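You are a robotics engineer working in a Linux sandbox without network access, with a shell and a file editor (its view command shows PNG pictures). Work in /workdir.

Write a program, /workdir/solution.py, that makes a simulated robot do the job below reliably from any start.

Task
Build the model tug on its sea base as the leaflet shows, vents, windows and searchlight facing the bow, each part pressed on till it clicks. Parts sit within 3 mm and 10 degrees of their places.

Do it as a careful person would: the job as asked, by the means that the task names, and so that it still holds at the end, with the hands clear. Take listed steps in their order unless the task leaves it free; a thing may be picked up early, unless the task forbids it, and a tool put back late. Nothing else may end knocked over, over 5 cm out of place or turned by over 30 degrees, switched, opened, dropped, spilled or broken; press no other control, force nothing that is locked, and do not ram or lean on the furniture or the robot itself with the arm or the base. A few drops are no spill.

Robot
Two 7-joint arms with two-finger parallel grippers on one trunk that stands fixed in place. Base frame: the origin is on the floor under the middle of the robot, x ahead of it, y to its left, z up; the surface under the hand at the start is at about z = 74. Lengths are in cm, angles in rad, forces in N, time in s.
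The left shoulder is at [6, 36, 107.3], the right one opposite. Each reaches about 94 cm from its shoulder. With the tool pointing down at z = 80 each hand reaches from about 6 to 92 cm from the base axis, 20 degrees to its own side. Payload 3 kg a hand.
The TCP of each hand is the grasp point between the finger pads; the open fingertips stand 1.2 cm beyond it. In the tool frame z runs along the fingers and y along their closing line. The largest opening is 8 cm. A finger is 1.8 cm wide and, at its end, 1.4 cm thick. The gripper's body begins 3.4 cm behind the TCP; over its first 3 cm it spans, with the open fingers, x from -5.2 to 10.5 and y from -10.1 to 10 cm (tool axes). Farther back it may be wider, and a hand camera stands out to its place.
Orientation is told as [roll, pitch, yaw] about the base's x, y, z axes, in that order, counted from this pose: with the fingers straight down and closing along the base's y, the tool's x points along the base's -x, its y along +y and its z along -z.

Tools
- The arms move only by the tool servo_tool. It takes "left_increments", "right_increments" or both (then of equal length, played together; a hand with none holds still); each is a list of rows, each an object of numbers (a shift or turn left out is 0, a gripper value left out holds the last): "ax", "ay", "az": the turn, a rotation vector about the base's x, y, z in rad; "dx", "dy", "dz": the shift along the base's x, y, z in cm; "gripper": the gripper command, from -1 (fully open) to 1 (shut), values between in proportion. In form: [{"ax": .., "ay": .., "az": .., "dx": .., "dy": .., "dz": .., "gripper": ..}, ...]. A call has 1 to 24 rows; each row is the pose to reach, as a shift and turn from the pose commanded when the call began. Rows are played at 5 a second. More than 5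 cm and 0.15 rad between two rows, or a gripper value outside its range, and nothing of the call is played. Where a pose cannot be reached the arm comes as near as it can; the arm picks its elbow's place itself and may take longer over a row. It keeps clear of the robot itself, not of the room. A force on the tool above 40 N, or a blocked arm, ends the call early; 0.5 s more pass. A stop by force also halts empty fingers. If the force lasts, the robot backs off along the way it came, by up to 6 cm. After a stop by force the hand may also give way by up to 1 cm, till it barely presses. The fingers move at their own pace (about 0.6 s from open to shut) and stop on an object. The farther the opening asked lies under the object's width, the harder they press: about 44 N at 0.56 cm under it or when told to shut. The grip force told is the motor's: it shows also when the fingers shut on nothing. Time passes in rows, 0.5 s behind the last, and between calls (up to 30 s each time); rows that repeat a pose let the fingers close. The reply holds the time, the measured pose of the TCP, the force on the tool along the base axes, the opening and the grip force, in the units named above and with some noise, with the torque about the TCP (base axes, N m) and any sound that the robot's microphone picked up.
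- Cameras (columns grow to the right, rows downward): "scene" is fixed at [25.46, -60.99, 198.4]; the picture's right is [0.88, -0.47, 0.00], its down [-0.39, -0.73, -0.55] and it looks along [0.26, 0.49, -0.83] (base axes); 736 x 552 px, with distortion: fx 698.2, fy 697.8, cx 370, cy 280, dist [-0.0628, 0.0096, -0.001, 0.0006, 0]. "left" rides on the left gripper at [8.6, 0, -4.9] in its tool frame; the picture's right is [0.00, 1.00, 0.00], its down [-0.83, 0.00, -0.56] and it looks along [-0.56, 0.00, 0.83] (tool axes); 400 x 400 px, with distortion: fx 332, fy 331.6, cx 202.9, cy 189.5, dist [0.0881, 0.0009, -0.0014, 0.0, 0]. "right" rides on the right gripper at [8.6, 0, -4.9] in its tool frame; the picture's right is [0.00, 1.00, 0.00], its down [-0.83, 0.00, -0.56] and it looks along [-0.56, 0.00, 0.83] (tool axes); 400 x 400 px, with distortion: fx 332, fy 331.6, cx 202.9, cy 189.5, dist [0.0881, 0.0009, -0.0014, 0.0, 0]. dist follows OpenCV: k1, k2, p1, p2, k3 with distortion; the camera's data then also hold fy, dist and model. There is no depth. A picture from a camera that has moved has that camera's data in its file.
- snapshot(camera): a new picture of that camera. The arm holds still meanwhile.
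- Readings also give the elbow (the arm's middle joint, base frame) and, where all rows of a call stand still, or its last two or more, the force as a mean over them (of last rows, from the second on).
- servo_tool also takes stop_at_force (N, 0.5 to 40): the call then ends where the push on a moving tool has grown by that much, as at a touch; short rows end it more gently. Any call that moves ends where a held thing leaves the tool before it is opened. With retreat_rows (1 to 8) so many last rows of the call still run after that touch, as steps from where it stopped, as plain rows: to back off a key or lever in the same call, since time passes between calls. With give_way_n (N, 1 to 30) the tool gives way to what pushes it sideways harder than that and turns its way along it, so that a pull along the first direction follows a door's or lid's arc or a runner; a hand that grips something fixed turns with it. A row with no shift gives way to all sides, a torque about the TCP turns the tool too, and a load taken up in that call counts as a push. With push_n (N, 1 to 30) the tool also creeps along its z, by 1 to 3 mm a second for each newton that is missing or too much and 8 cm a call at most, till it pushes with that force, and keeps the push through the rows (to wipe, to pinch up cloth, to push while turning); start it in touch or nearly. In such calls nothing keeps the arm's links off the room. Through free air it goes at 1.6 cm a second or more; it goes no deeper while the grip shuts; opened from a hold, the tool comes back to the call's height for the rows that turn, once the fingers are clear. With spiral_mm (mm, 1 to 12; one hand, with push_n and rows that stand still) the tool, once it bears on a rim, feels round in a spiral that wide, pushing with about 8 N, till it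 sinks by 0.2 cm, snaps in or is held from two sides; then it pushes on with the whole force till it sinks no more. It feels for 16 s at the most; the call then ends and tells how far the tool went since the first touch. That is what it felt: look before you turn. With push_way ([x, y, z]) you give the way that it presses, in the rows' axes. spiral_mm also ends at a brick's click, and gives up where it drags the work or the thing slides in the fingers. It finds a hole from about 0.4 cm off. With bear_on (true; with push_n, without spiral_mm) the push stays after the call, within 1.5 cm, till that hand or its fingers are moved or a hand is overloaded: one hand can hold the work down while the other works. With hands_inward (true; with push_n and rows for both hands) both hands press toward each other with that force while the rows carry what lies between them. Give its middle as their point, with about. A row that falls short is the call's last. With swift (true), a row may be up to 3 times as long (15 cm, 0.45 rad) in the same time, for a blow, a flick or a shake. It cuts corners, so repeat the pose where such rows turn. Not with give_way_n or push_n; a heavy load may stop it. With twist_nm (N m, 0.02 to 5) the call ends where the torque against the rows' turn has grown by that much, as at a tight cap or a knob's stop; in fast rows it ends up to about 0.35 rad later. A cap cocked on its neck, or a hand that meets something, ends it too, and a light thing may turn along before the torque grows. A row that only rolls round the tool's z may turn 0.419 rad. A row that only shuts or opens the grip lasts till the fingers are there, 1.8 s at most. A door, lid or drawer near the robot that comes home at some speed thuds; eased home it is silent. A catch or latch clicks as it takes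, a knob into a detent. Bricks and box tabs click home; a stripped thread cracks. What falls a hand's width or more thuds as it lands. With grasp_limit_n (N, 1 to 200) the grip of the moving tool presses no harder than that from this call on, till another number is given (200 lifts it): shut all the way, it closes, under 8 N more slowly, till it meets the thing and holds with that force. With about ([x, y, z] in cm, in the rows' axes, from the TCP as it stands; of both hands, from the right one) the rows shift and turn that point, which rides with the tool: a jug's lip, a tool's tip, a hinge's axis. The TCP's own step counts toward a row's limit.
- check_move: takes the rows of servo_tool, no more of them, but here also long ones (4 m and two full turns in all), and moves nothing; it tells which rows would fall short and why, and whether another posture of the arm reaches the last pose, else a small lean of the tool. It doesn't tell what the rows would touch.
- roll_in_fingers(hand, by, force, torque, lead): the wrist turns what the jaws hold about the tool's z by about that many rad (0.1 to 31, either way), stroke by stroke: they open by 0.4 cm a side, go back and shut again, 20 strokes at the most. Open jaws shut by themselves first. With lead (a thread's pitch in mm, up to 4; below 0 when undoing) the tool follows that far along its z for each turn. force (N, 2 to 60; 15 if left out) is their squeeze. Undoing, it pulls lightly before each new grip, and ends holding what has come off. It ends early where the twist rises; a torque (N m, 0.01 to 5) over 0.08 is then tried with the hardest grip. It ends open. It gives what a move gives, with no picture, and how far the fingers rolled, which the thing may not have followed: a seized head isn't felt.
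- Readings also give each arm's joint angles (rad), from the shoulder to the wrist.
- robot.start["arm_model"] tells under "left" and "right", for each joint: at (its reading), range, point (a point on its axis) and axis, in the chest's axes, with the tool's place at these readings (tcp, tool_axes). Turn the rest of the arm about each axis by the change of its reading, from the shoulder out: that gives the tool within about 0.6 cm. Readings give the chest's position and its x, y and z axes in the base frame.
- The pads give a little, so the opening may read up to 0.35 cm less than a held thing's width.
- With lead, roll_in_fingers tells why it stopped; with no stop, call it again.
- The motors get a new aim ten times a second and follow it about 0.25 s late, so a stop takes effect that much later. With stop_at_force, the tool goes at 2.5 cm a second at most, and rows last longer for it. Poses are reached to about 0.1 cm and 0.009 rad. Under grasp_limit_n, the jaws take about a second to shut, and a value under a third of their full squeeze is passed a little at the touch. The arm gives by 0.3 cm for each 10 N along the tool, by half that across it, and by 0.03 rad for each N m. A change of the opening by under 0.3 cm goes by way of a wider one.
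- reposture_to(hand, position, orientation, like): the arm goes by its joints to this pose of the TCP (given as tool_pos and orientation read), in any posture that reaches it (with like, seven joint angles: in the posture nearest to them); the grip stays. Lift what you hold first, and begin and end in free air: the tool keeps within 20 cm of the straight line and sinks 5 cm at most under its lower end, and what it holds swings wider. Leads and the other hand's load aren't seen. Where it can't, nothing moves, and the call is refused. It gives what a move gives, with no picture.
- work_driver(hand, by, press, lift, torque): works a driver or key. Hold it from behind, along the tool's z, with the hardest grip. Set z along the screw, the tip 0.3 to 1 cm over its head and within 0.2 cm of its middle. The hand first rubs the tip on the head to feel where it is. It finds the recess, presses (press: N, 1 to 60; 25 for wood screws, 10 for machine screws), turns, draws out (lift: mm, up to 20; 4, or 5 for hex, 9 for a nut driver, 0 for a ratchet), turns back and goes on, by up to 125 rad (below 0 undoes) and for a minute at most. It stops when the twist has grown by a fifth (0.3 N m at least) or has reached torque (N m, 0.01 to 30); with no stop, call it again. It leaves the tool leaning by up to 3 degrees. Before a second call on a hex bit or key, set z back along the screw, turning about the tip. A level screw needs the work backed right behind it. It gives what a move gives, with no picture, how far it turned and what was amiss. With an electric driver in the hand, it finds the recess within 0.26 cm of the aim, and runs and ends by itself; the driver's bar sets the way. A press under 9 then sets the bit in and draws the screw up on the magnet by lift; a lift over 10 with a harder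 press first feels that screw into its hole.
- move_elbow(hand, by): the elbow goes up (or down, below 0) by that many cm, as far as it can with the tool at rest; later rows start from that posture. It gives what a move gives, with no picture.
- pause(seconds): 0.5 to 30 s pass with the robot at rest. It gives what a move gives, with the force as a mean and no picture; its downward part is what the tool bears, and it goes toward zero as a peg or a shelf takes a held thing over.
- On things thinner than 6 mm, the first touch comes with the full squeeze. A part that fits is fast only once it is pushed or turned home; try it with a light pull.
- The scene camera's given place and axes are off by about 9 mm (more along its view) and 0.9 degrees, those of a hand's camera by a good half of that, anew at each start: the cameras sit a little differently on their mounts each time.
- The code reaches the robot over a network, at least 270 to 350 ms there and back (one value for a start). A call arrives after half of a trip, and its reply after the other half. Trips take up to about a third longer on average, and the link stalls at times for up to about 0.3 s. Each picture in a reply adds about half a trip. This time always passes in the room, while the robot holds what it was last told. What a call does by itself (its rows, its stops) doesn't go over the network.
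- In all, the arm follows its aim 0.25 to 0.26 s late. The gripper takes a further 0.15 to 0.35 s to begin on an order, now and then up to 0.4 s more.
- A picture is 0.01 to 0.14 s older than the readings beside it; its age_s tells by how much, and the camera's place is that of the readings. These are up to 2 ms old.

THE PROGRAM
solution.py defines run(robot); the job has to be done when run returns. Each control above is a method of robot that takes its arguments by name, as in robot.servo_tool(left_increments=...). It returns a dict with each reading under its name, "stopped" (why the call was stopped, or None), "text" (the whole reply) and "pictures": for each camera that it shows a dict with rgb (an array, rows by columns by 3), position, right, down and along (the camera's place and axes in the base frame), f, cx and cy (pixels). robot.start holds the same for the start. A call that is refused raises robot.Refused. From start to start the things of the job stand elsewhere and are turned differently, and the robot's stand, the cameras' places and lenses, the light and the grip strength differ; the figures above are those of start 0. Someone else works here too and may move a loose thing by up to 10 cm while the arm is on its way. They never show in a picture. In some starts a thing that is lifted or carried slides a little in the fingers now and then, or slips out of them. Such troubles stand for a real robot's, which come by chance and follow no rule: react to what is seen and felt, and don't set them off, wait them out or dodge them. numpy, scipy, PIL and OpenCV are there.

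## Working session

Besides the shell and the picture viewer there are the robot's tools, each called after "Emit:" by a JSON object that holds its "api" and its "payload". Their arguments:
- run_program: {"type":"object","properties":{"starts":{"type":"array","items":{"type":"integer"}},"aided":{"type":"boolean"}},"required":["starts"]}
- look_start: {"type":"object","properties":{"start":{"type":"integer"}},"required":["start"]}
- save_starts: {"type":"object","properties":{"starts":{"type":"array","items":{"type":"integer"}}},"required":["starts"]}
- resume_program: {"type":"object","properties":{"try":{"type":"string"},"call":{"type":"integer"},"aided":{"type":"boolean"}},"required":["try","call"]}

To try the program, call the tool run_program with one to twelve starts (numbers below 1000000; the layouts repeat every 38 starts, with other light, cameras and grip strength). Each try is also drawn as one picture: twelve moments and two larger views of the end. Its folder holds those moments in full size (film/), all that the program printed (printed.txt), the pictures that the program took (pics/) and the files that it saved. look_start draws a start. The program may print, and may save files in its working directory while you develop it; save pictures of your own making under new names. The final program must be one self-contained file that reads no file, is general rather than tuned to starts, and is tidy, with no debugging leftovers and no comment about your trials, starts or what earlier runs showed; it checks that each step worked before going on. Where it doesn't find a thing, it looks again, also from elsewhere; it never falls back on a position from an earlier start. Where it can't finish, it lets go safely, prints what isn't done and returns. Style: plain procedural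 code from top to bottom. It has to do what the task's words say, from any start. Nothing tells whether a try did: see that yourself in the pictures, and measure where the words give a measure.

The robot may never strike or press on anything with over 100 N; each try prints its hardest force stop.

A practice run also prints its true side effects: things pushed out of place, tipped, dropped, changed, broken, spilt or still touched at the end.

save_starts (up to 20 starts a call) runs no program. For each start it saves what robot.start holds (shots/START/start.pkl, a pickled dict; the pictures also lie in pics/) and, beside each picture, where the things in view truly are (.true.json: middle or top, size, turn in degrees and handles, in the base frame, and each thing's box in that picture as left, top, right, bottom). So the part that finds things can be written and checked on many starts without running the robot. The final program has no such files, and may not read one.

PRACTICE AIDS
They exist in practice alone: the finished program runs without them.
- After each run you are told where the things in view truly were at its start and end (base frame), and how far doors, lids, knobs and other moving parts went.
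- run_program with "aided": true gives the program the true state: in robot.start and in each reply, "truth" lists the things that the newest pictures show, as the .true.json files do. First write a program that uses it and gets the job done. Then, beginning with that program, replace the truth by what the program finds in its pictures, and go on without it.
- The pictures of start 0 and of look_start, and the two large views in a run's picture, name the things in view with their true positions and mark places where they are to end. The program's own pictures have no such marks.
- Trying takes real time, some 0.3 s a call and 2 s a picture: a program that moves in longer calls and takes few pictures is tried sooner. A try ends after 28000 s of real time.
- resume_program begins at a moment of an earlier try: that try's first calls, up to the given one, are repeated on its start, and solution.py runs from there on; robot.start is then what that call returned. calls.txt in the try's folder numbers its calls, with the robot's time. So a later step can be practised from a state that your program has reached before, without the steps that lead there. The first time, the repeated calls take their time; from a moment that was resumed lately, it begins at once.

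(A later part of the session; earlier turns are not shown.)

```bash
cd /workdir && cat src/c_arm.py src/d_see.py src/e_fit.py
```

```text
# ---------------------------------------------------------------- the arms

HANDS = ("left", "right")
SIDE = {"left": 1, "right": -1}
OTHER = {"left": "right", "right": "left"}
ARM_LENGTH, WRIST_BACK, WRIST_OFFSET = 71.9, 20.7, 8.8
ROW_SHIFT, ROW_TURN = 4.5, 0.135

rig = {}     # the robot, its last readings, the hand cameras' mounts and the sounds heard


def tool_at(position, yaw, lean=(0, 0, 0)):
    """A tool pose: fingers down, turned by yaw, then leant by a turn about the room's axes."""
    return pose_of(position, turn(lean) @ turn(UP * yaw) @ TOOL_DOWN)


def tool_pose(hand):
    return rig["pose"][hand]


def opening(hand):
    return rig["reading"][f"{hand}_gripper_width"]


def note(reply):
    """Keeps a reply's readings and sounds."""
    rig["reading"].update({key: value for key, value in reply.items() if key.startswith(HANDS)})
    for hand in HANDS:
        rotation = Rotation.from_euler("xyz", rig["reading"][f"{hand}_orientation"]).as_matrix()
        rig["pose"][hand] = pose_of(rig["reading"][f"{hand}_tool_pos"], rotation @ TOOL_DOWN)
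    for line in reply["text"].splitlines():
        if line.startswith("heard"):
            rig["heard"] += [word.strip(",.") for word in line.split()[1:]]
    return reply


def shoulder(hand):
    return np.add(rig["start"]["chest position"], rig["start"]["arm_model"][hand]["point"][1])


def wrist_window(hand, position):
    """The middle and half width of the tool yaws that the last joint allows at a place."""
    arm = rig["start"]["arm_model"][hand]
    way = position - shoulder(hand)
    low, high = arm["range"][6]
    return np.arctan2(way[1], way[0]) + np.sign(arm["axis"][6][2]) * (low + high) / 2, (high - low) / 2


def coordinates(hand, pose):
    """A tool pose as position, yaw (counted the way that the wrist has to turn) and lean."""
    rotation = pose[:3, :3] @ TOOL_DOWN
    middle, _ = wrist_window(hand, pose[:3, 3])
    yaw = np.arctan2(rotation[1, 0] - rotation[0, 1], rotation[0, 0] + rotation[1, 1])
    return np.r_[pose[:3, 3], middle + wrap(yaw - middle), turn_vector(rotation @ turn(-UP * yaw))]


def reach_to_spare(hand, pose):
    """How far (cm) a tool pose lies inside the arm's reach; a wrist near its stop counts as well."""
    along = pose[:3, 2]
    way = pose[:3, 3] - WRIST_BACK * along - shoulder(hand)
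    stretch = np.hypot(way @ along, np.linalg.norm(way - (way @ along) * along) - WRIST_OFFSET)
    middle, half = wrist_window(hand, pose[:3, 3])
    return min(ARM_LENGTH - stretch, 10 * (half - 0.25 - abs(coordinates(hand, pose)[3] - middle)),
               SIDE[hand] * pose[1, 3] + 26)


def path_through(hand, poses, pace=1.0):
    """The poses of the rows that lead through the given ones, gently at both ends."""
    points = np.array([coordinates(hand, pose) for pose in poses])
    steps = np.diff(points, axis=0)
    lengths = np.maximum(np.linalg.norm(steps[:, :3], axis=1) / ROW_SHIFT,
                         (np.abs(steps[:, 3]) + np.linalg.norm(steps[:, 4:], axis=1)) / ROW_TURN)
    marks = np.r_[0, np.cumsum(lengths + 1e-6)]
    speeds = np.r_[0.5, np.ones(max(0, int(np.ceil(marks[-1] / pace - 1.15)))), 0.5, 0.15]
    places = np.cumsum(speeds) / speeds.sum() * marks[-1]
    rows = np.array([np.interp(places, marks, column) for column in points.T]).T
    return [tool_at(row[:3], row[3], row[4:]) for row in rows]


def rows_from(origin, poses, width=None):
    names = ("dx", "dy", "dz", "ax", "ay", "az")
    grip = {} if width is None else {"gripper": float(np.clip(1 - width / 4, -1, 1))}
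    return [dict(zip(names, map(float, np.r_[pose[:3, 3] - origin[:3, 3],
                                             turn_vector(pose[:3, :3] @ origin[:3, :3].T)])), **grip) for pose in poses]


def servo(hand, rows, **options):
    return note(rig["robot"].servo_tool(**{f"{hand}_increments": rows}, **options))


def move(hand, *poses, width=None, pace=1.0, **options):
    """Moves the tool through the poses and lets it settle. Tells whether it got there."""
    origin = tool_pose(hand)
    path = path_through(hand, [origin, *poses], pace) + [poses[-1]] * 2
    for first in range(0, len(path), 24):
        stretch = path[first:first + 24]
        if servo(hand, rows_from(origin, stretch, width), **options)["stopped"]:
            return False
        origin = stretch[-1]
    return np.linalg.norm(tool_pose(hand)[:3, 3] - origin[:3, 3]) < 1


def set_opening(hand, width, **options):
    servo(hand, rows_from(np.eye(4), [np.eye(4)] * 2, width), **options)


def hand_boxes(width):
    """The fingers, the gripper's body, its camera and the wrist, as (low, high) corners in the tool frame."""
    fingers = [((-x, side * width / 2, z0), (x, side * (width / 2 + thick), z1)) for side in (-1, 1)
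               for x, thick, z0, z1 in ((0.9, 1.45, -0.3, 1.2), (1.0, 2.0, -1.6, -0.3), (1.05, 2.7, -3.4, -1.6))]
    body = [((-2.0, -10.2, -6), (2.0, 10.2, -3.4)), ((-3.2, -10.4, -12), (3.2, 10.4, -6)),
            ((-5.3, -2.2, -9), (0, 2.2, -4.6)), ((0, -0.8, -9), (8, 0.8, -5)), ((6.6, -1.8, -8), (10.5, 1.8, -3.4)),
            ((-6, -6, -28), (6, 6, -10))]
    return np.sort(np.array(fingers + body, float), axis=1)


# ---------------------------------------------------------------- the hand cameras

def camera_frame(picture):
    u, _, vt = np.linalg.svd(np.array([picture["right"], picture["down"], picture["along"]], float).T)
    return pose_of(picture["position"], u @ vt)


def view_of(hand, picture):
    frame = camera_frame(picture)
    lens = np.array([[picture["f"], 0, picture["cx"]], [0, picture["fy"], picture["cy"]], [0, 0, 1]], float)
    return dict(hand=hand, rgb=np.asarray(picture["rgb"])[..., :3], frame=frame, lens=lens, width=opening(hand),
                dist=np.array(picture["dist"], float), tool=frame @ inverse(rig["mount"][hand]))


def take_view(hand):
    return view_of(hand, rig["robot"].snapshot(camera=hand)["pictures"][hand])


def camera_of(view):
    return view["frame"] @ rig["trim"][view["hand"]]


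def project(view, points):
    """The pixels of points in the room; what lies far off the camera's axis lands outside the picture."""
    local = carry(inverse(camera_of(view)), points)
    x, y = (np.clip(local[..., i] / np.maximum(local[..., 2], 0.01), -1, 1) for i in (0, 1))
    k1, k2, p1, p2, k3 = view["dist"]
    r = x * x + y * y
    gain = 1 + r * (k1 + r * (k2 + r * k3))
    bent = np.stack([x * gain + 2 * p1 * x * y + p2 * (r + 2 * x * x),
                     y * gain + 2 * p2 * x * y + p1 * (r + 2 * y * y)], -1)
    return bent * view["lens"].diagonal()[:2] + view["lens"][:2, 2]


def rays_through(view, pixels):
    flat = cv2.undistortPoints(np.reshape(pixels, (-1, 1, 2)).astype(float), view["lens"], view["dist"])[:, 0]
    return unit(np.c_[flat, np.ones(len(flat))] @ camera_of(view)[:3, :3].T)


def on_plane(view, pixels, z):
    origin, rays = camera_of(view)[:3, 3], rays_through(view, pixels)
    return origin + rays * ((z - origin[2]) / np.minimum(rays[:, 2], -0.01))[:, None]


def inside(view, pixels, border=0):
    return ((pixels >= border) & (pixels <= np.array(view["rgb"].shape[1::-1]) - 1 - border)).all(-1)


def aimed_at(hand, target, distance, yaw, pitch=0.0):
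    """The tool pose that puts a point in the middle of the hand's picture; pitch makes the view steeper."""
    pose = tool_at((0, 0, 0), yaw, turn(UP * yaw) @ (0, pitch, 0))
    return shifted(pose, target - carry(pose @ rig["mount"][hand], (0, 0, distance)))


# ---------------------------------------------------------------- fitting shapes to pictures
# A scene is a list of (model, pose) that stand on the table.

def fingers_in(view):
    """The camera's own fingers as a scene, a little larger than they are."""
    solids = [(block(*(box + [[-0.1], [0.1]]).T.ravel()), UNKNOWN) for box in hand_boxes(view["width"])[:6]]
    if "fingers" not in view:
        view["fingers"] = [(make_model(solids), view["tool"])]
    return view["fingers"]


def render(scene, origin, rays):
    """The depth and the colour that each ray meets."""
    nearest, colours = np.full(len(rays), np.inf), np.ones((len(rays), 3))
    for model, pose in scene:
        depth, face = cast(model, pose, origin, rays)
        hit = depth < nearest
        nearest[hit] = depth[hit]
        colours[hit] = lit(model["colours"][face[hit]], model["planes"][face[hit], :3] @ pose[2, :3])
    return nearest, colours


def lit(colours, upward):
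    """Colours as they show on faces that look up by so much: the light comes from above and leaves a sheen."""
    return colours * (0.5 + 0.45 * upward.clip(-0.6, 1))[..., None] + 0.3 * upward.clip(0, 1)[..., None]


def visible_edges(model, pose, view, others, spacing=4):
    """Points on the model's edges that show in a view: in its frame, their pixels, normals and colour steps."""
    origin = camera_of(view)[:3, 3]
    eye, edges, planes = carry(inverse(pose), origin), model["edges"], model["planes"]
    facing = (planes[:, :3] @ eye + planes[:, 3] > 0)[edges[:, 2:]]
    sharp = (planes[edges[:, 2], :3] * planes[edges[:, 3], :3]).sum(1) < 0.8
    edges = edges[facing.any(1) & (sharp | ~facing.all(1))]
    a, b = model["corners"][edges[:, 0]], model["corners"][edges[:, 1]]
    lengths = view["lens"][0, 0] * np.linalg.norm(unit(b - eye) - unit(a - eye), axis=1) + 1e-9
    ends = np.cumsum(lengths)
    spacing = np.clip(ends[-1] / 150, 1.5, spacing)
    places = np.arange(spacing / 2, ends[-1], spacing)
    k = np.searchsorted(ends, places)
    local = b[k] + (a[k] - b[k]) * ((ends[k] - places) / lengths[k])[:, None]
    pixels = project(view, carry(pose, local))
    along = unit(project(view, carry(pose, local + 0.01 * unit(b[k] - a[k]))) - pixels)
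    shown = inside(view, pixels, 4)
    local, pixels, normals = local[shown], pixels[shown], along[shown, ::-1] * (-1, 1)
    if len(local) == 0:
        return local, pixels, normals, local
    ways = carry(pose, local) - origin
    rays = np.vstack([unit(ways), rays_through(view, pixels + normals), rays_through(view, pixels - normals)])
    depth, colours = render([(model, pose), *others, *fingers_in(view)], origin, rays)
    steps = np.subtract(*colours.reshape(3, -1, 3)[1:])
    shown = (depth[:len(ways)] > np.linalg.norm(ways, axis=1) - 0.05) & (np.linalg.norm(steps, axis=1) > 0.25)
    return local[shown], pixels[shown], normals[shown], unit(steps[shown])


def find_edges(view, pixels, normals, steps, reach):
    """How far along its normal each pixel's colour step truly lies, and how clear it is (0 to 1)."""
    offsets = np.arange(-reach - 1, reach + 1.01, 0.5)
    image, profile = view["rgb"].astype(np.float32), 0
    for aside in (-1, 0, 1):
        spots = (pixels + aside * normals[:, ::-1] * (1, -1))[:, None] + offsets[:, None] * normals[:, None]
        profile = profile + cv2.remap(image, spots.astype(np.float32), None, cv2.INTER_CUBIC,
                                      borderMode=cv2.BORDER_REPLICATE) / 3
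    slope = ((profile[:, 2:] - profile[:, :-2]) * steps[:, None]).sum(2)
    before, here, after, offsets = slope[:, :-2], slope[:, 1:-1], slope[:, 2:], offsets[2:-2]
    scores = np.where((here >= after) & (here > before), here * np.exp(-0.8 * (offsets / reach) ** 2), 0)
    best = np.arange(len(scores)), scores.argmax(1)
    bend = np.minimum(before - 2 * here + after, -1e-6)[best]
    clear = np.clip(scores[best] / 12, 0, 1) * (scores[best] > 3)
    return offsets[best[1]] + np.clip(0.25 * (before - after)[best] / bend, -0.5, 0.5), clear


def nudge(values):
    return pose_of(values[:3], turn(values[3:]))


ON_TABLE = (3, 3, 1e-4, 1e-5, 1e-5, 0.5)


def fit_pose(model, pose, views, others=(), reaches=(6, 3, 2), doubt=ON_TABLE, axes=np.eye(3), trimmed=()):
    """Moves a pose till the model's edges lie on those in the views, and with it the trimmed hands' cameras.
    doubt tells how far it may be off along and about the axes. Gives the pose and the share of edges that fit."""
    pivot = pose_of(carry(pose, model["middle"]), axes)
    scale = np.r_[doubt, [1, 1, 1, 0.015, 0.015, 0.015] * len(trimmed)]
    trims, values = dict(rig["trim"]), np.zeros(len(scale))

    def apply(values):
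        changes = (values * scale).reshape(-1, 6)
        rig["trim"].update({hand: trims[hand] @ nudge(change) for hand, change in zip(trimmed, changes[1:])})
        return pivot @ nudge(changes[0]) @ inverse(pivot) @ pose

    def misses(values, found):
        moved = apply(values)
        return np.concatenate([((project(view, carry(moved, local)) - goal) * normals).sum(1)
                               for view, local, goal, normals, _ in found])

    for reach in reaches:
        found = []
        for view in views:
            local, pixels, normals, steps = visible_edges(model, apply(values), view, others)
            if len(local):
                offsets, clear = find_edges(view, pixels, normals, steps, reach)
                found.append((view, local, pixels + offsets[:, None] * normals, normals, clear))
        if not found:
            return pose, 0.0
        clear, miss = np.concatenate([entry[4] for entry in found]), misses(values, found)
        slopes = np.array([(misses(values + step, found) - miss) / 1e-3 for step in 1e-3 * np.eye(len(scale))]).T
        step, left = np.zeros(len(scale)), miss
        for softness in (reach / 2, reach / 3, reach / 4, reach / 4):
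            weighted = slopes.T * (0.2 * clear / (1 + (left / softness) ** 2))
            step = -np.linalg.solve(weighted @ slopes + np.eye(len(scale)), weighted @ miss + values)
            left = miss + slopes @ step
        values = values + step
    return apply(values), float(np.mean((np.abs(left) < 1.3) & (clear > 0)))
```

```bash
cd /workdir && cat src/f_room.py src/g_plan.py
```

```text
# ---------------------------------------------------------------- what stands on the table

TONES = np.float32([[1 / 3, 1, 0], [1 / 3, -1, 1], [1 / 3, 0, -1]])


def read_table(view):
    """Adds a view's tones (brightness and two hues, all as logs against the table's) and its bare table."""
    logs = np.log(cv2.GaussianBlur(view["rgb"].astype(np.float32), (0, 0), 0.8) + 6)
    tones = logs @ TONES
    soft = cv2.GaussianBlur(logs, (0, 0), 1.0)
    smooth = np.hypot(cv2.Sobel(soft, -1, 1, 0), cv2.Sobel(soft, -1, 0, 1)).max(2) / 8 < 0.028
    rows, columns = smooth.shape
    pixels = np.mgrid[0:rows:4, 0:columns:4][::-1].reshape(2, -1).T
    own = render(fingers_in(view), camera_of(view)[:3, 3], rays_through(view, pixels))[0] < np.inf
    view["hidden"] = cv2.resize(cv2.dilate(own.reshape(rows // 4, -1).astype(np.uint8), np.ones((5, 5))),
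                                (columns, rows)) > 0
    grey = smooth & ~view["hidden"] & (np.abs(tones[..., 1:] + 0.08).max(2) < 0.2)
    spots = on_plane(view, pixels, TABLE_Z)
    usual = grey[::4, ::4].ravel() & (np.abs(spots[:, :2] - (62, 0)) < (26, 34)).all(1)
    if usual.sum() > 150:
        rig["table"][view["hand"]] = np.median(tones[::4, ::4].reshape(-1, 3)[usual], axis=0)
    view["tones"] = tones = tones - rig["table"].get(view["hand"], np.median(tones[grey], axis=0))
    like = grey & (np.abs(tones[..., 1:]).max(2) < 0.09) & (np.abs(tones[..., 0] - 0.1) < 0.9)
    _, patches, stats, _ = cv2.connectedComponentsWithStats(cv2.erode(like.astype(np.uint8), np.ones((3, 3))))
    large = stats[:, cv2.CC_STAT_AREA] > (8 * view["lens"][0, 0] / (camera_of(view)[2, 3] - TABLE_Z)) ** 2
    view["bare"] = large[patches] & (patches > 0)
    return view


CELL = 0.3
GRID = np.moveaxis(np.mgrid[34:104:CELL, -58:58:CELL], 0, -1)


def sample(view, key, points):
    """A view's map at the pixels of some points, and which of them the view shows."""
    pixels = project(view, points)
    shown = inside(view, pixels, 1)
    columns, rows = np.moveaxis(np.where(shown[..., None], pixels + 0.5, 0).astype(int), -1, 0)
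    return view[key][rows, columns], shown & ~view["hidden"][rows, columns]


def at_height(places, z):
    return np.concatenate([places, np.full((*places.shape[:-1], 1), z)], -1)


def guess_base(views):
    """The sea base's rough pose, bow either way, from where the views see blue at the sea's height."""
    blue, seen = 0, 0
    for view in views:
        tones, shown = sample(view, "tones", at_height(GRID, TABLE_Z + 2.4))
        blue, seen = blue + (shown & (tones[..., 1] < -0.1)), seen + shown
    sea = cv2.blur((blue > 0.5 * np.maximum(seen, 2)).astype(np.float32), (9, 9)) > 0.5
    count, patches, stats, _ = cv2.connectedComponentsWithStats(sea.astype(np.uint8))
    if count < 2 or stats[1:, cv2.CC_STAT_AREA].max() * CELL ** 2 < 200:
        return None
    places = GRID[patches == 1 + stats[1:, cv2.CC_STAT_AREA].argmax()]
    way = np.linalg.eigh(np.cov(places.T))[1][:, 1]
    return upright(*places.mean(0), TABLE_Z, np.arctan2(way[1], way[0]))


def carve(views, points):
    """Which points no view looks through to the bare table, and how many views show each."""
    free, seen = False, 0
    for view in views:
        bare, shown = sample(view, "bare", points)
        free, seen = free | (bare & shown), seen + shown
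    return ~free & (seen > 0), seen


def covered(scene, places, margin):
    """Which places on the table lie under the things of a scene."""
    under = np.zeros(places.shape[:-1], bool)
    for model, pose in scene:
        sides = ConvexHull(carry(pose, model["corners"])[:, :2]).equations
        near = np.linalg.norm(places - carry(pose, model["middle"])[:2], axis=-1) < model["radius"] + margin
        under[near] |= (places[near] @ sides[:, :2].T + sides[:, 2]).max(1) < margin
    return under


def skin_of(model, count):
    """Points spread over a model's outside, and the faces that they lie on."""
    chance, points, faces = np.random.default_rng(0), [], []
    for way in unit(block(-1, 1, -1, 1, -0.8, 0.8)):
        origin = model["middle"] + 5 * model["radius"] * way
        rays = unit(chance.uniform(model["low"], model["high"], (count, 3)) - origin)
        depth, face = cast(model, np.eye(4), origin, rays)
        points.extend(origin + rays[face >= 0] * depth[face >= 0, None])
        faces.extend(face[face >= 0])
    chosen = chance.permutation(len(points))[:count]
    return np.array(points)[chosen], np.array(faces)[chosen]


def alike(tones, colours):
    """How well tones in a picture match expected colours, from 0 to 1."""
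    return np.exp(-0.5 * (((tones - np.log(colours + 0.02) @ TONES) / (0.42, 0.17, 0.2)) ** 2).sum(-1))


def likeness(model, pose, views, others):
    """How well the views show a thing in its colours at a pose, with bare table round it; from 0 to 1."""
    inner, outer = [0.0], [0.5]
    for view in views:
        outline = project(view, carry(pose, model["corners"]))
        low, high = outline.min(0) - 8, outline.max(0) + 8
        pixels = np.mgrid[low[0]:high[0]:44j, low[1]:high[1]:44j].reshape(2, -1).T.round().astype(int)
        pixels = pixels[inside(view, pixels)]
        pixels = pixels[~view["hidden"][pixels[:, 1], pixels[:, 0]]]
        if len(pixels):
            origin, rays = camera_of(view)[:3, 3], rays_through(view, pixels)
            (depth, colours), behind = render([(model, pose)], origin, rays), render(others, origin, rays)[0]
            tones = view["tones"][pixels[:, 1], pixels[:, 0]]
            match = alike(tones, colours)
            inner.extend(match[depth < behind])
            outer.extend(np.abs(tones[np.isinf(depth) & np.isinf(behind), 1:]).max(1) < 0.1)
    return np.mean(inner) * (0.5 + 0.5 * np.mean(outer))


def views_of(model, pose, views, most):
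    """The views that show a thing from nearest."""
    middle = carry(pose, model["middle"])
    showing = [view for view in views if sample(view, "bare", middle)[1]]
    return sorted(showing, key=lambda view: np.linalg.norm(camera_of(view)[:3, 3] - middle))[:most]


def rough_poses(model, stance, yaws, places, views):
    """For each place, the yaw at which the model's colours show best in the views, and how well."""
    points, faces = skin_of(model, 110)
    normals = model["planes"][faces, :3] @ stance[:3, :3].T
    points, colours = carry(stance, points), lit(model["colours"][faces], normals[:, 2])
    scores, counts = np.zeros((2, len(yaws), len(places)))
    places = at_height(places, TABLE_Z)
    for view in views:
        shown = np.flatnonzero(sample(view, "bare", places)[1])
        eye = camera_of(view)[:3, 3] - places[shown]
        for i, yaw in enumerate(yaws if len(shown) else ()):
            facing = unit(eye) @ turn(UP * yaw) @ normals.T > 0.25
            kept = facing.any(0)
            tones, seen = sample(view, "tones", places[shown, None] + points[kept] @ turn(UP * yaw).T)
            seen &= facing[:, kept]
            scores[i, shown] += (alike(tones, colours[kept]) * seen).sum(1)
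            counts[i, shown] += seen.sum(1)
    scores /= counts + 25
    return scores.max(0), yaws[scores.argmax(0)]


def search(kind, views, others, stances=(np.eye(4),)):
    """Where the views show a part on the table, clear of the other things: (certainty, pose), the best first."""
    model, found = MODELS[kind], []
    taken = (carve(views, at_height(GRID, TABLE_Z + 0.6))[0] & ~covered(others, GRID, 0.8)).astype(np.uint8)
    depth = cv2.distanceTransform(taken, cv2.DIST_L2, 3) * CELL
    for stance in stances:
        size = np.ptp(carry(stance, model["corners"][model["corners"][:, 2] < 4])[:, :2], axis=0)
        radius = int((np.hypot(*size) / 2 + 1.8) / CELL)
        ring = cv2.circle(np.zeros((2 * radius + 1, 2 * radius + 1)), (radius, radius), radius, 1)
        alone = 1 - cv2.filter2D(taken.astype(float), -1, ring / ring.sum())
        likely = (depth > 0.3 * size.min()) & (alone > 0.55)
        if size.min() > 3:
            likely[::2], likely[:, ::2] = False, False
        places, yaws = GRID[likely], np.arange(0, 2 * np.pi, min(1.6 / size.max(), 0.8))
        scores = rough_poses(model, stance, yaws[::4], places, views)[0] * alone[likely]
        kept = np.argsort(-scores)[:150]
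        scores, best = rough_poses(model, stance, yaws, places[kept], views)
        places, scores = places[kept], scores * alone[likely][kept]
        for _ in range(4):
            if scores.max(initial=0) > 0.1:
                k = scores.argmax()
                found.append(settle(kind, upright(*places[k], TABLE_Z, best[k]) @ stance, views, others))
                scores[np.linalg.norm(places - places[k], axis=1) < 2] = 0
    return sorted(found, key=lambda entry: -entry[0])


def find_leaflet(views, others):
    """The pose of the leaflet's stand: a wide block at the back, with bare table before and beside it."""
    taken, seen = carve(views, at_height(GRID, TABLE_Z + 0.6))
    ahead, aside = np.mgrid[-40:41, -84:85] * CELL
    block_part = (ahead > -0.8) & (np.abs(aside) < 22.8)
    border = (ahead > -3) & ~block_part
    evidence = np.where((seen > 0) & ~covered(others, GRID, 0.8), 2.0 * taken - 1, 0)
    scores = cv2.filter2D(evidence, -1, block_part / block_part.sum() - border / border.sum(),
                          borderType=cv2.BORDER_CONSTANT)
    if scores.max() < 1:
        return None
    x, y = GRID.reshape(-1, 2)[scores.argmax()]
    views = [view for view in views if sample(view, "bare", np.array([x, y, TABLE_Z + 4]))[1]]
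    # Things that stand close before it look like a part of its block, so its front may lie farther back.
    fits = [fit_pose(MODELS["leaflet"], upright(x + back, y, TABLE_Z, 0), views, others, (6, 3, 2))
            for back in np.arange(-0.5, 10, 0.8)]
    return max(fits, key=lambda fit: fit[1])[0]


def other_things(views, known):
    """Points that fill whatever else may stand on the table."""
    places = GRID[::3, ::3]
    places = places[carve(views, at_height(places, TABLE_Z + 0.6))[0] & ~covered(known, places, 2.5)]
    columns = np.stack([at_height(places, TABLE_Z + z) for z in np.arange(2.5, 21, 1.2)])
    filled, seen = carve(views, columns)
    return columns[np.logical_and.accumulate(filled | (seen == 0))]


def settle(kind, pose, views, others):
    """Fits a part on the table to the views, trying it turned as well: (certainty, pose)."""
    model, fits = MODELS[kind], []
    views = views_of(model, pose, views, 5)
    foot = shifted(np.eye(4), carry(pose, model["middle"]))
    for quarter in LOOKALIKES.get(kind, (0,)):
        turned = foot @ upright(0, 0, 0, quarter * np.pi / 2) @ inverse(foot) @ pose
        fitted, share = fit_pose(model, turned, views, others, (18, 9, 4, 2) if model["radius"] > 6 else (8, 4, 2))
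        fits.append((share * likeness(model, fitted, views, others), fitted))
    return max(fits, key=lambda entry: entry[0])


# ---------------------------------------------------------------- planning grips and paths

job = {}     # the boat so far and its pose, the leaflet's pose, the loose parts and the other things on the table
GAP = 1.6    # how much wider than a part the fingers open to take it
RELEASE_GAP = 1.0
REGRIP = 4   # the cost of putting a part down to take it anew
HOVER = 2.0  # the height over its seat from which a part is lined up
PITCHES, ROLLS = np.radians([0, 11, -11, 22, -22, 32, -32, 42, -42]), np.radians([0, 8, -8, 15, -15, 22, -22])


def scene_without(part=None):
    loose = [(MODELS[p["kind"]], p["pose"]) for p in job["loose"] if p is not part and p["pose"] is not None]
    return [(job["boat"], job["base"]), (MODELS["leaflet"], job["leaflet"]), *loose]


def cloud(model, pose):
    if "cloud" not in model:
        model["cloud"] = np.vstack([model["corners"], skin_of(model, int(200 * model["radius"]))[0]])
    return carry(pose, model["cloud"])


def obstacles(part=None):
    return np.vstack([job["others"], *[cloud(*thing) for thing in scene_without(part)]])


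def gaps(pose, boxes, points):
    """How far each of some boxes, given in a pose's frame, stays from the points and from the table."""
    local = pose[:3, :3].T @ (points - pose[:3, 3]).T
    for axis in (2, 0, 1):
        local = local[:, (local[axis] > boxes[:, 0, axis].min() - 2) & (local[axis] < boxes[:, 1, axis].max() + 2)]
    x, y, z = (np.maximum(boxes[:, :1, axis] - local[axis], local[axis] - boxes[:, 1:, axis]) for axis in range(3))
    return (np.maximum(np.maximum(x, y), z).min(1, initial=2),
            (boxes * pose[2, :3]).min(1).sum(1) + pose[2, 3] - TABLE_Z)


def awkwardness(hand, pose, width, points):
    """The cost of working at a tool pose, and of the way in and out; infinite where the hand cannot."""
    spare, room, boxes = np.inf, np.inf, hand_boxes(width)
    for shift in (0 * UP, -3 * pose[:3, 2], 3 * UP, 9 * UP - 4 * pose[:3, 2]):
        spare = min(spare, reach_to_spare(hand, shifted(pose, shift)))
        if spare < 0.3:
            return np.inf
        apart, above = gaps(shifted(pose, shift), boxes, points)
        room = min(room, apart[:6].min() * 1.5 + 0.6, apart[6:].min(), above[6:].min())
        if room < -0.5:
            return np.inf
    return 0.1 * max(0, 4 - spare) + max(0, 1.5 - spare) + 0.6 * max(0, 1.5 - room) + 8 * max(0, 0.6 - room)


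def near(points, place, radius=32):
    return points[np.linalg.norm(points[:, :2] - place[:2], axis=1) < radius]


def seats_of(kind, seat):
    """The poses in which a part fits its seat."""
    count = SYMMETRY.get(kind, 1)
    return [upright(*seat, 2 * np.pi * k / count) for k in range(count)]


def best_seat(hand, held, kind, seat, width, points):
    """The easiest way to seat a part that lies so in the hand: (cost, its pose on the base)."""
    return min(((awkwardness(hand, job["base"] @ pose @ inverse(held), width + RELEASE_GAP, points), pose)
                for pose in seats_of(kind, seat)), key=lambda entry: entry[0])


def grips_for(kind):
    """Ways to take a standing part, as (cost, the tool's pose in its frame, width), the plainest first."""
    grips = []
    for (angle, x, z, width, floor, dislike), side, pitch, roll in product(GRIPS[kind], (90, -90), PITCHES, ROLLS):
        rotation = turn(UP * np.radians(angle + side)) @ turn((0, pitch, 0)) @ turn((roll, 0, 0)) @ TOOL_DOWN
        lowest = z + (hand_boxes(width + GAP) * rotation[2]).min(1).sum(1)
        raised = max(0, floor + 0.1 - lowest[:6].min())
        if raised < (0.25 if floor else 0.7 if width > 3.5 else 0.45) and lowest[6:].min() + raised > 0.4:
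            cost = dislike + 2 * abs(pitch) + (4 if kind == "hull" else 12) * abs(roll) + (floor > 0) * 8 * raised
            grips.append((cost, pose_of((x, 0, z + raised), rotation), width))
    return sorted(grips, key=lambda entry: entry[0])


def plan_grip(part, seat):
    """The best way to take a part where it stands: its hand, grip and width."""
    kind, pose, points, best = part["kind"], part["pose"], obstacles(part), dict(cost=np.inf)
    around = near(np.vstack([points, cloud(MODELS[kind], pose)]), pose[:3, 3])
    at_seat = near(points, carry(job["base"], seat))
    for (cost, grip, width), hand in product(grips_for(kind), HANDS):
        cost += 0.01 * abs(pose[1, 3] - 36 * SIDE[hand])
        if cost < best["cost"]:
            cost += awkwardness(hand, pose @ grip, width + GAP, around)
        if cost < best["cost"] and (kind not in ROUND or part["socket"]):
            cost += min(best_seat(hand, inverse(grip), kind, seat, width, at_seat)[0], REGRIP)
        if cost < best["cost"]:
            best = dict(cost=cost, hand=hand, grip=grip, width=width)
    return best if best["cost"] < np.inf else None


def plan_rest(hand, part, seat):
    """A free place on the table where a held part can be put down and taken again the right way."""
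    kind, points, suited, best = part["kind"], obstacles(part), [], (np.inf, None)
    at_seat = near(points, carry(job["base"], seat))
    for (cost, grip, width), taker in product(grips_for(kind), HANDS):
        if len(suited) < 8 or cost < suited[-1][0]:
            cost += min(best_seat(taker, inverse(grip), kind, seat, width, at_seat)[0], 20)
            suited = sorted([*suited, (cost, taker, grip, width)], key=lambda entry: entry[0])[:8]
    places = GRID[::8, ::8][job["bare"][::8, ::8]]
    room = cKDTree(points[:, :2]).query(places)[0] - np.hypot(*MODELS[kind]["high"][:2])
    merit = np.minimum(room, 9) - 0.15 * np.linalg.norm(places - (54, 8 * SIDE[hand]), axis=1) - 100 * (room < 1.5)
    while merit.max() > -50 and best[0] > suited[0][0] + 1:
        place = places[merit.argmax()]
        around = near(points, place)
        for yaw in np.arange(12) * np.pi / 6:
            pose = upright(*place, TABLE_Z, yaw)
            cost = awkwardness(hand, pose @ inverse(part["held"]), part["width"] + RELEASE_GAP, around)
            if cost < best[0]:
                cost += min(more + awkwardness(taker, pose @ grip, width + GAP, around)
                            for more, taker, grip, width in suited)
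                best = min(best, (cost, pose), key=lambda entry: entry[0])
        merit[np.linalg.norm(places - place, axis=1) < 10] = -100
    return best[1]


def travel(hand, goal, width=None, load=None):
    """Moves the tool up, across and down to a pose, clear of everything. load is the part that it holds."""
    start, points = tool_pose(hand), obstacles(load)
    boxes = hand_boxes(max(opening(hand), width or 0))
    if load:
        corners = carry(load["held"], MODELS[load["kind"]]["corners"])
        boxes = np.vstack([boxes, [[corners.min(0), corners.max(0)]]])
    best = (0.3, None)
    for rise, bend in product((0, 2, 4, 7, 10, 14, 18, 23), (False, True)):
        ends = [shifted(pose, UP * (max(start[2, 3], goal[2, 3]) + rise - pose[2, 3])) for pose in (start, goal)]
        drawn_in = [shifted(pose, (min(0, 62 - pose[0, 3]), 0, 0)) for pose in ends]
        way = [ends[0], *drawn_in * bend, ends[1]]
        room = 2.0
        for pose in path_through(hand, way, 0.7):
            room = min(room, np.min(gaps(pose, boxes, points)), 3 * reach_to_spare(hand, pose) + 2)
            if room <= best[0]:
                break
        best = max(best, (room, way), key=lambda entry: entry[0])
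        if room >= 2.0:
            break
    way = best[1]
    return (way is not None and (way[0][2, 3] < start[2, 3] + 0.3 or move(hand, way[0]))
            and move(hand, *way[1:], width=width) and (way[-1][2, 3] < goal[2, 3] + 0.3 or move(hand, goal, pace=0.6)))
```

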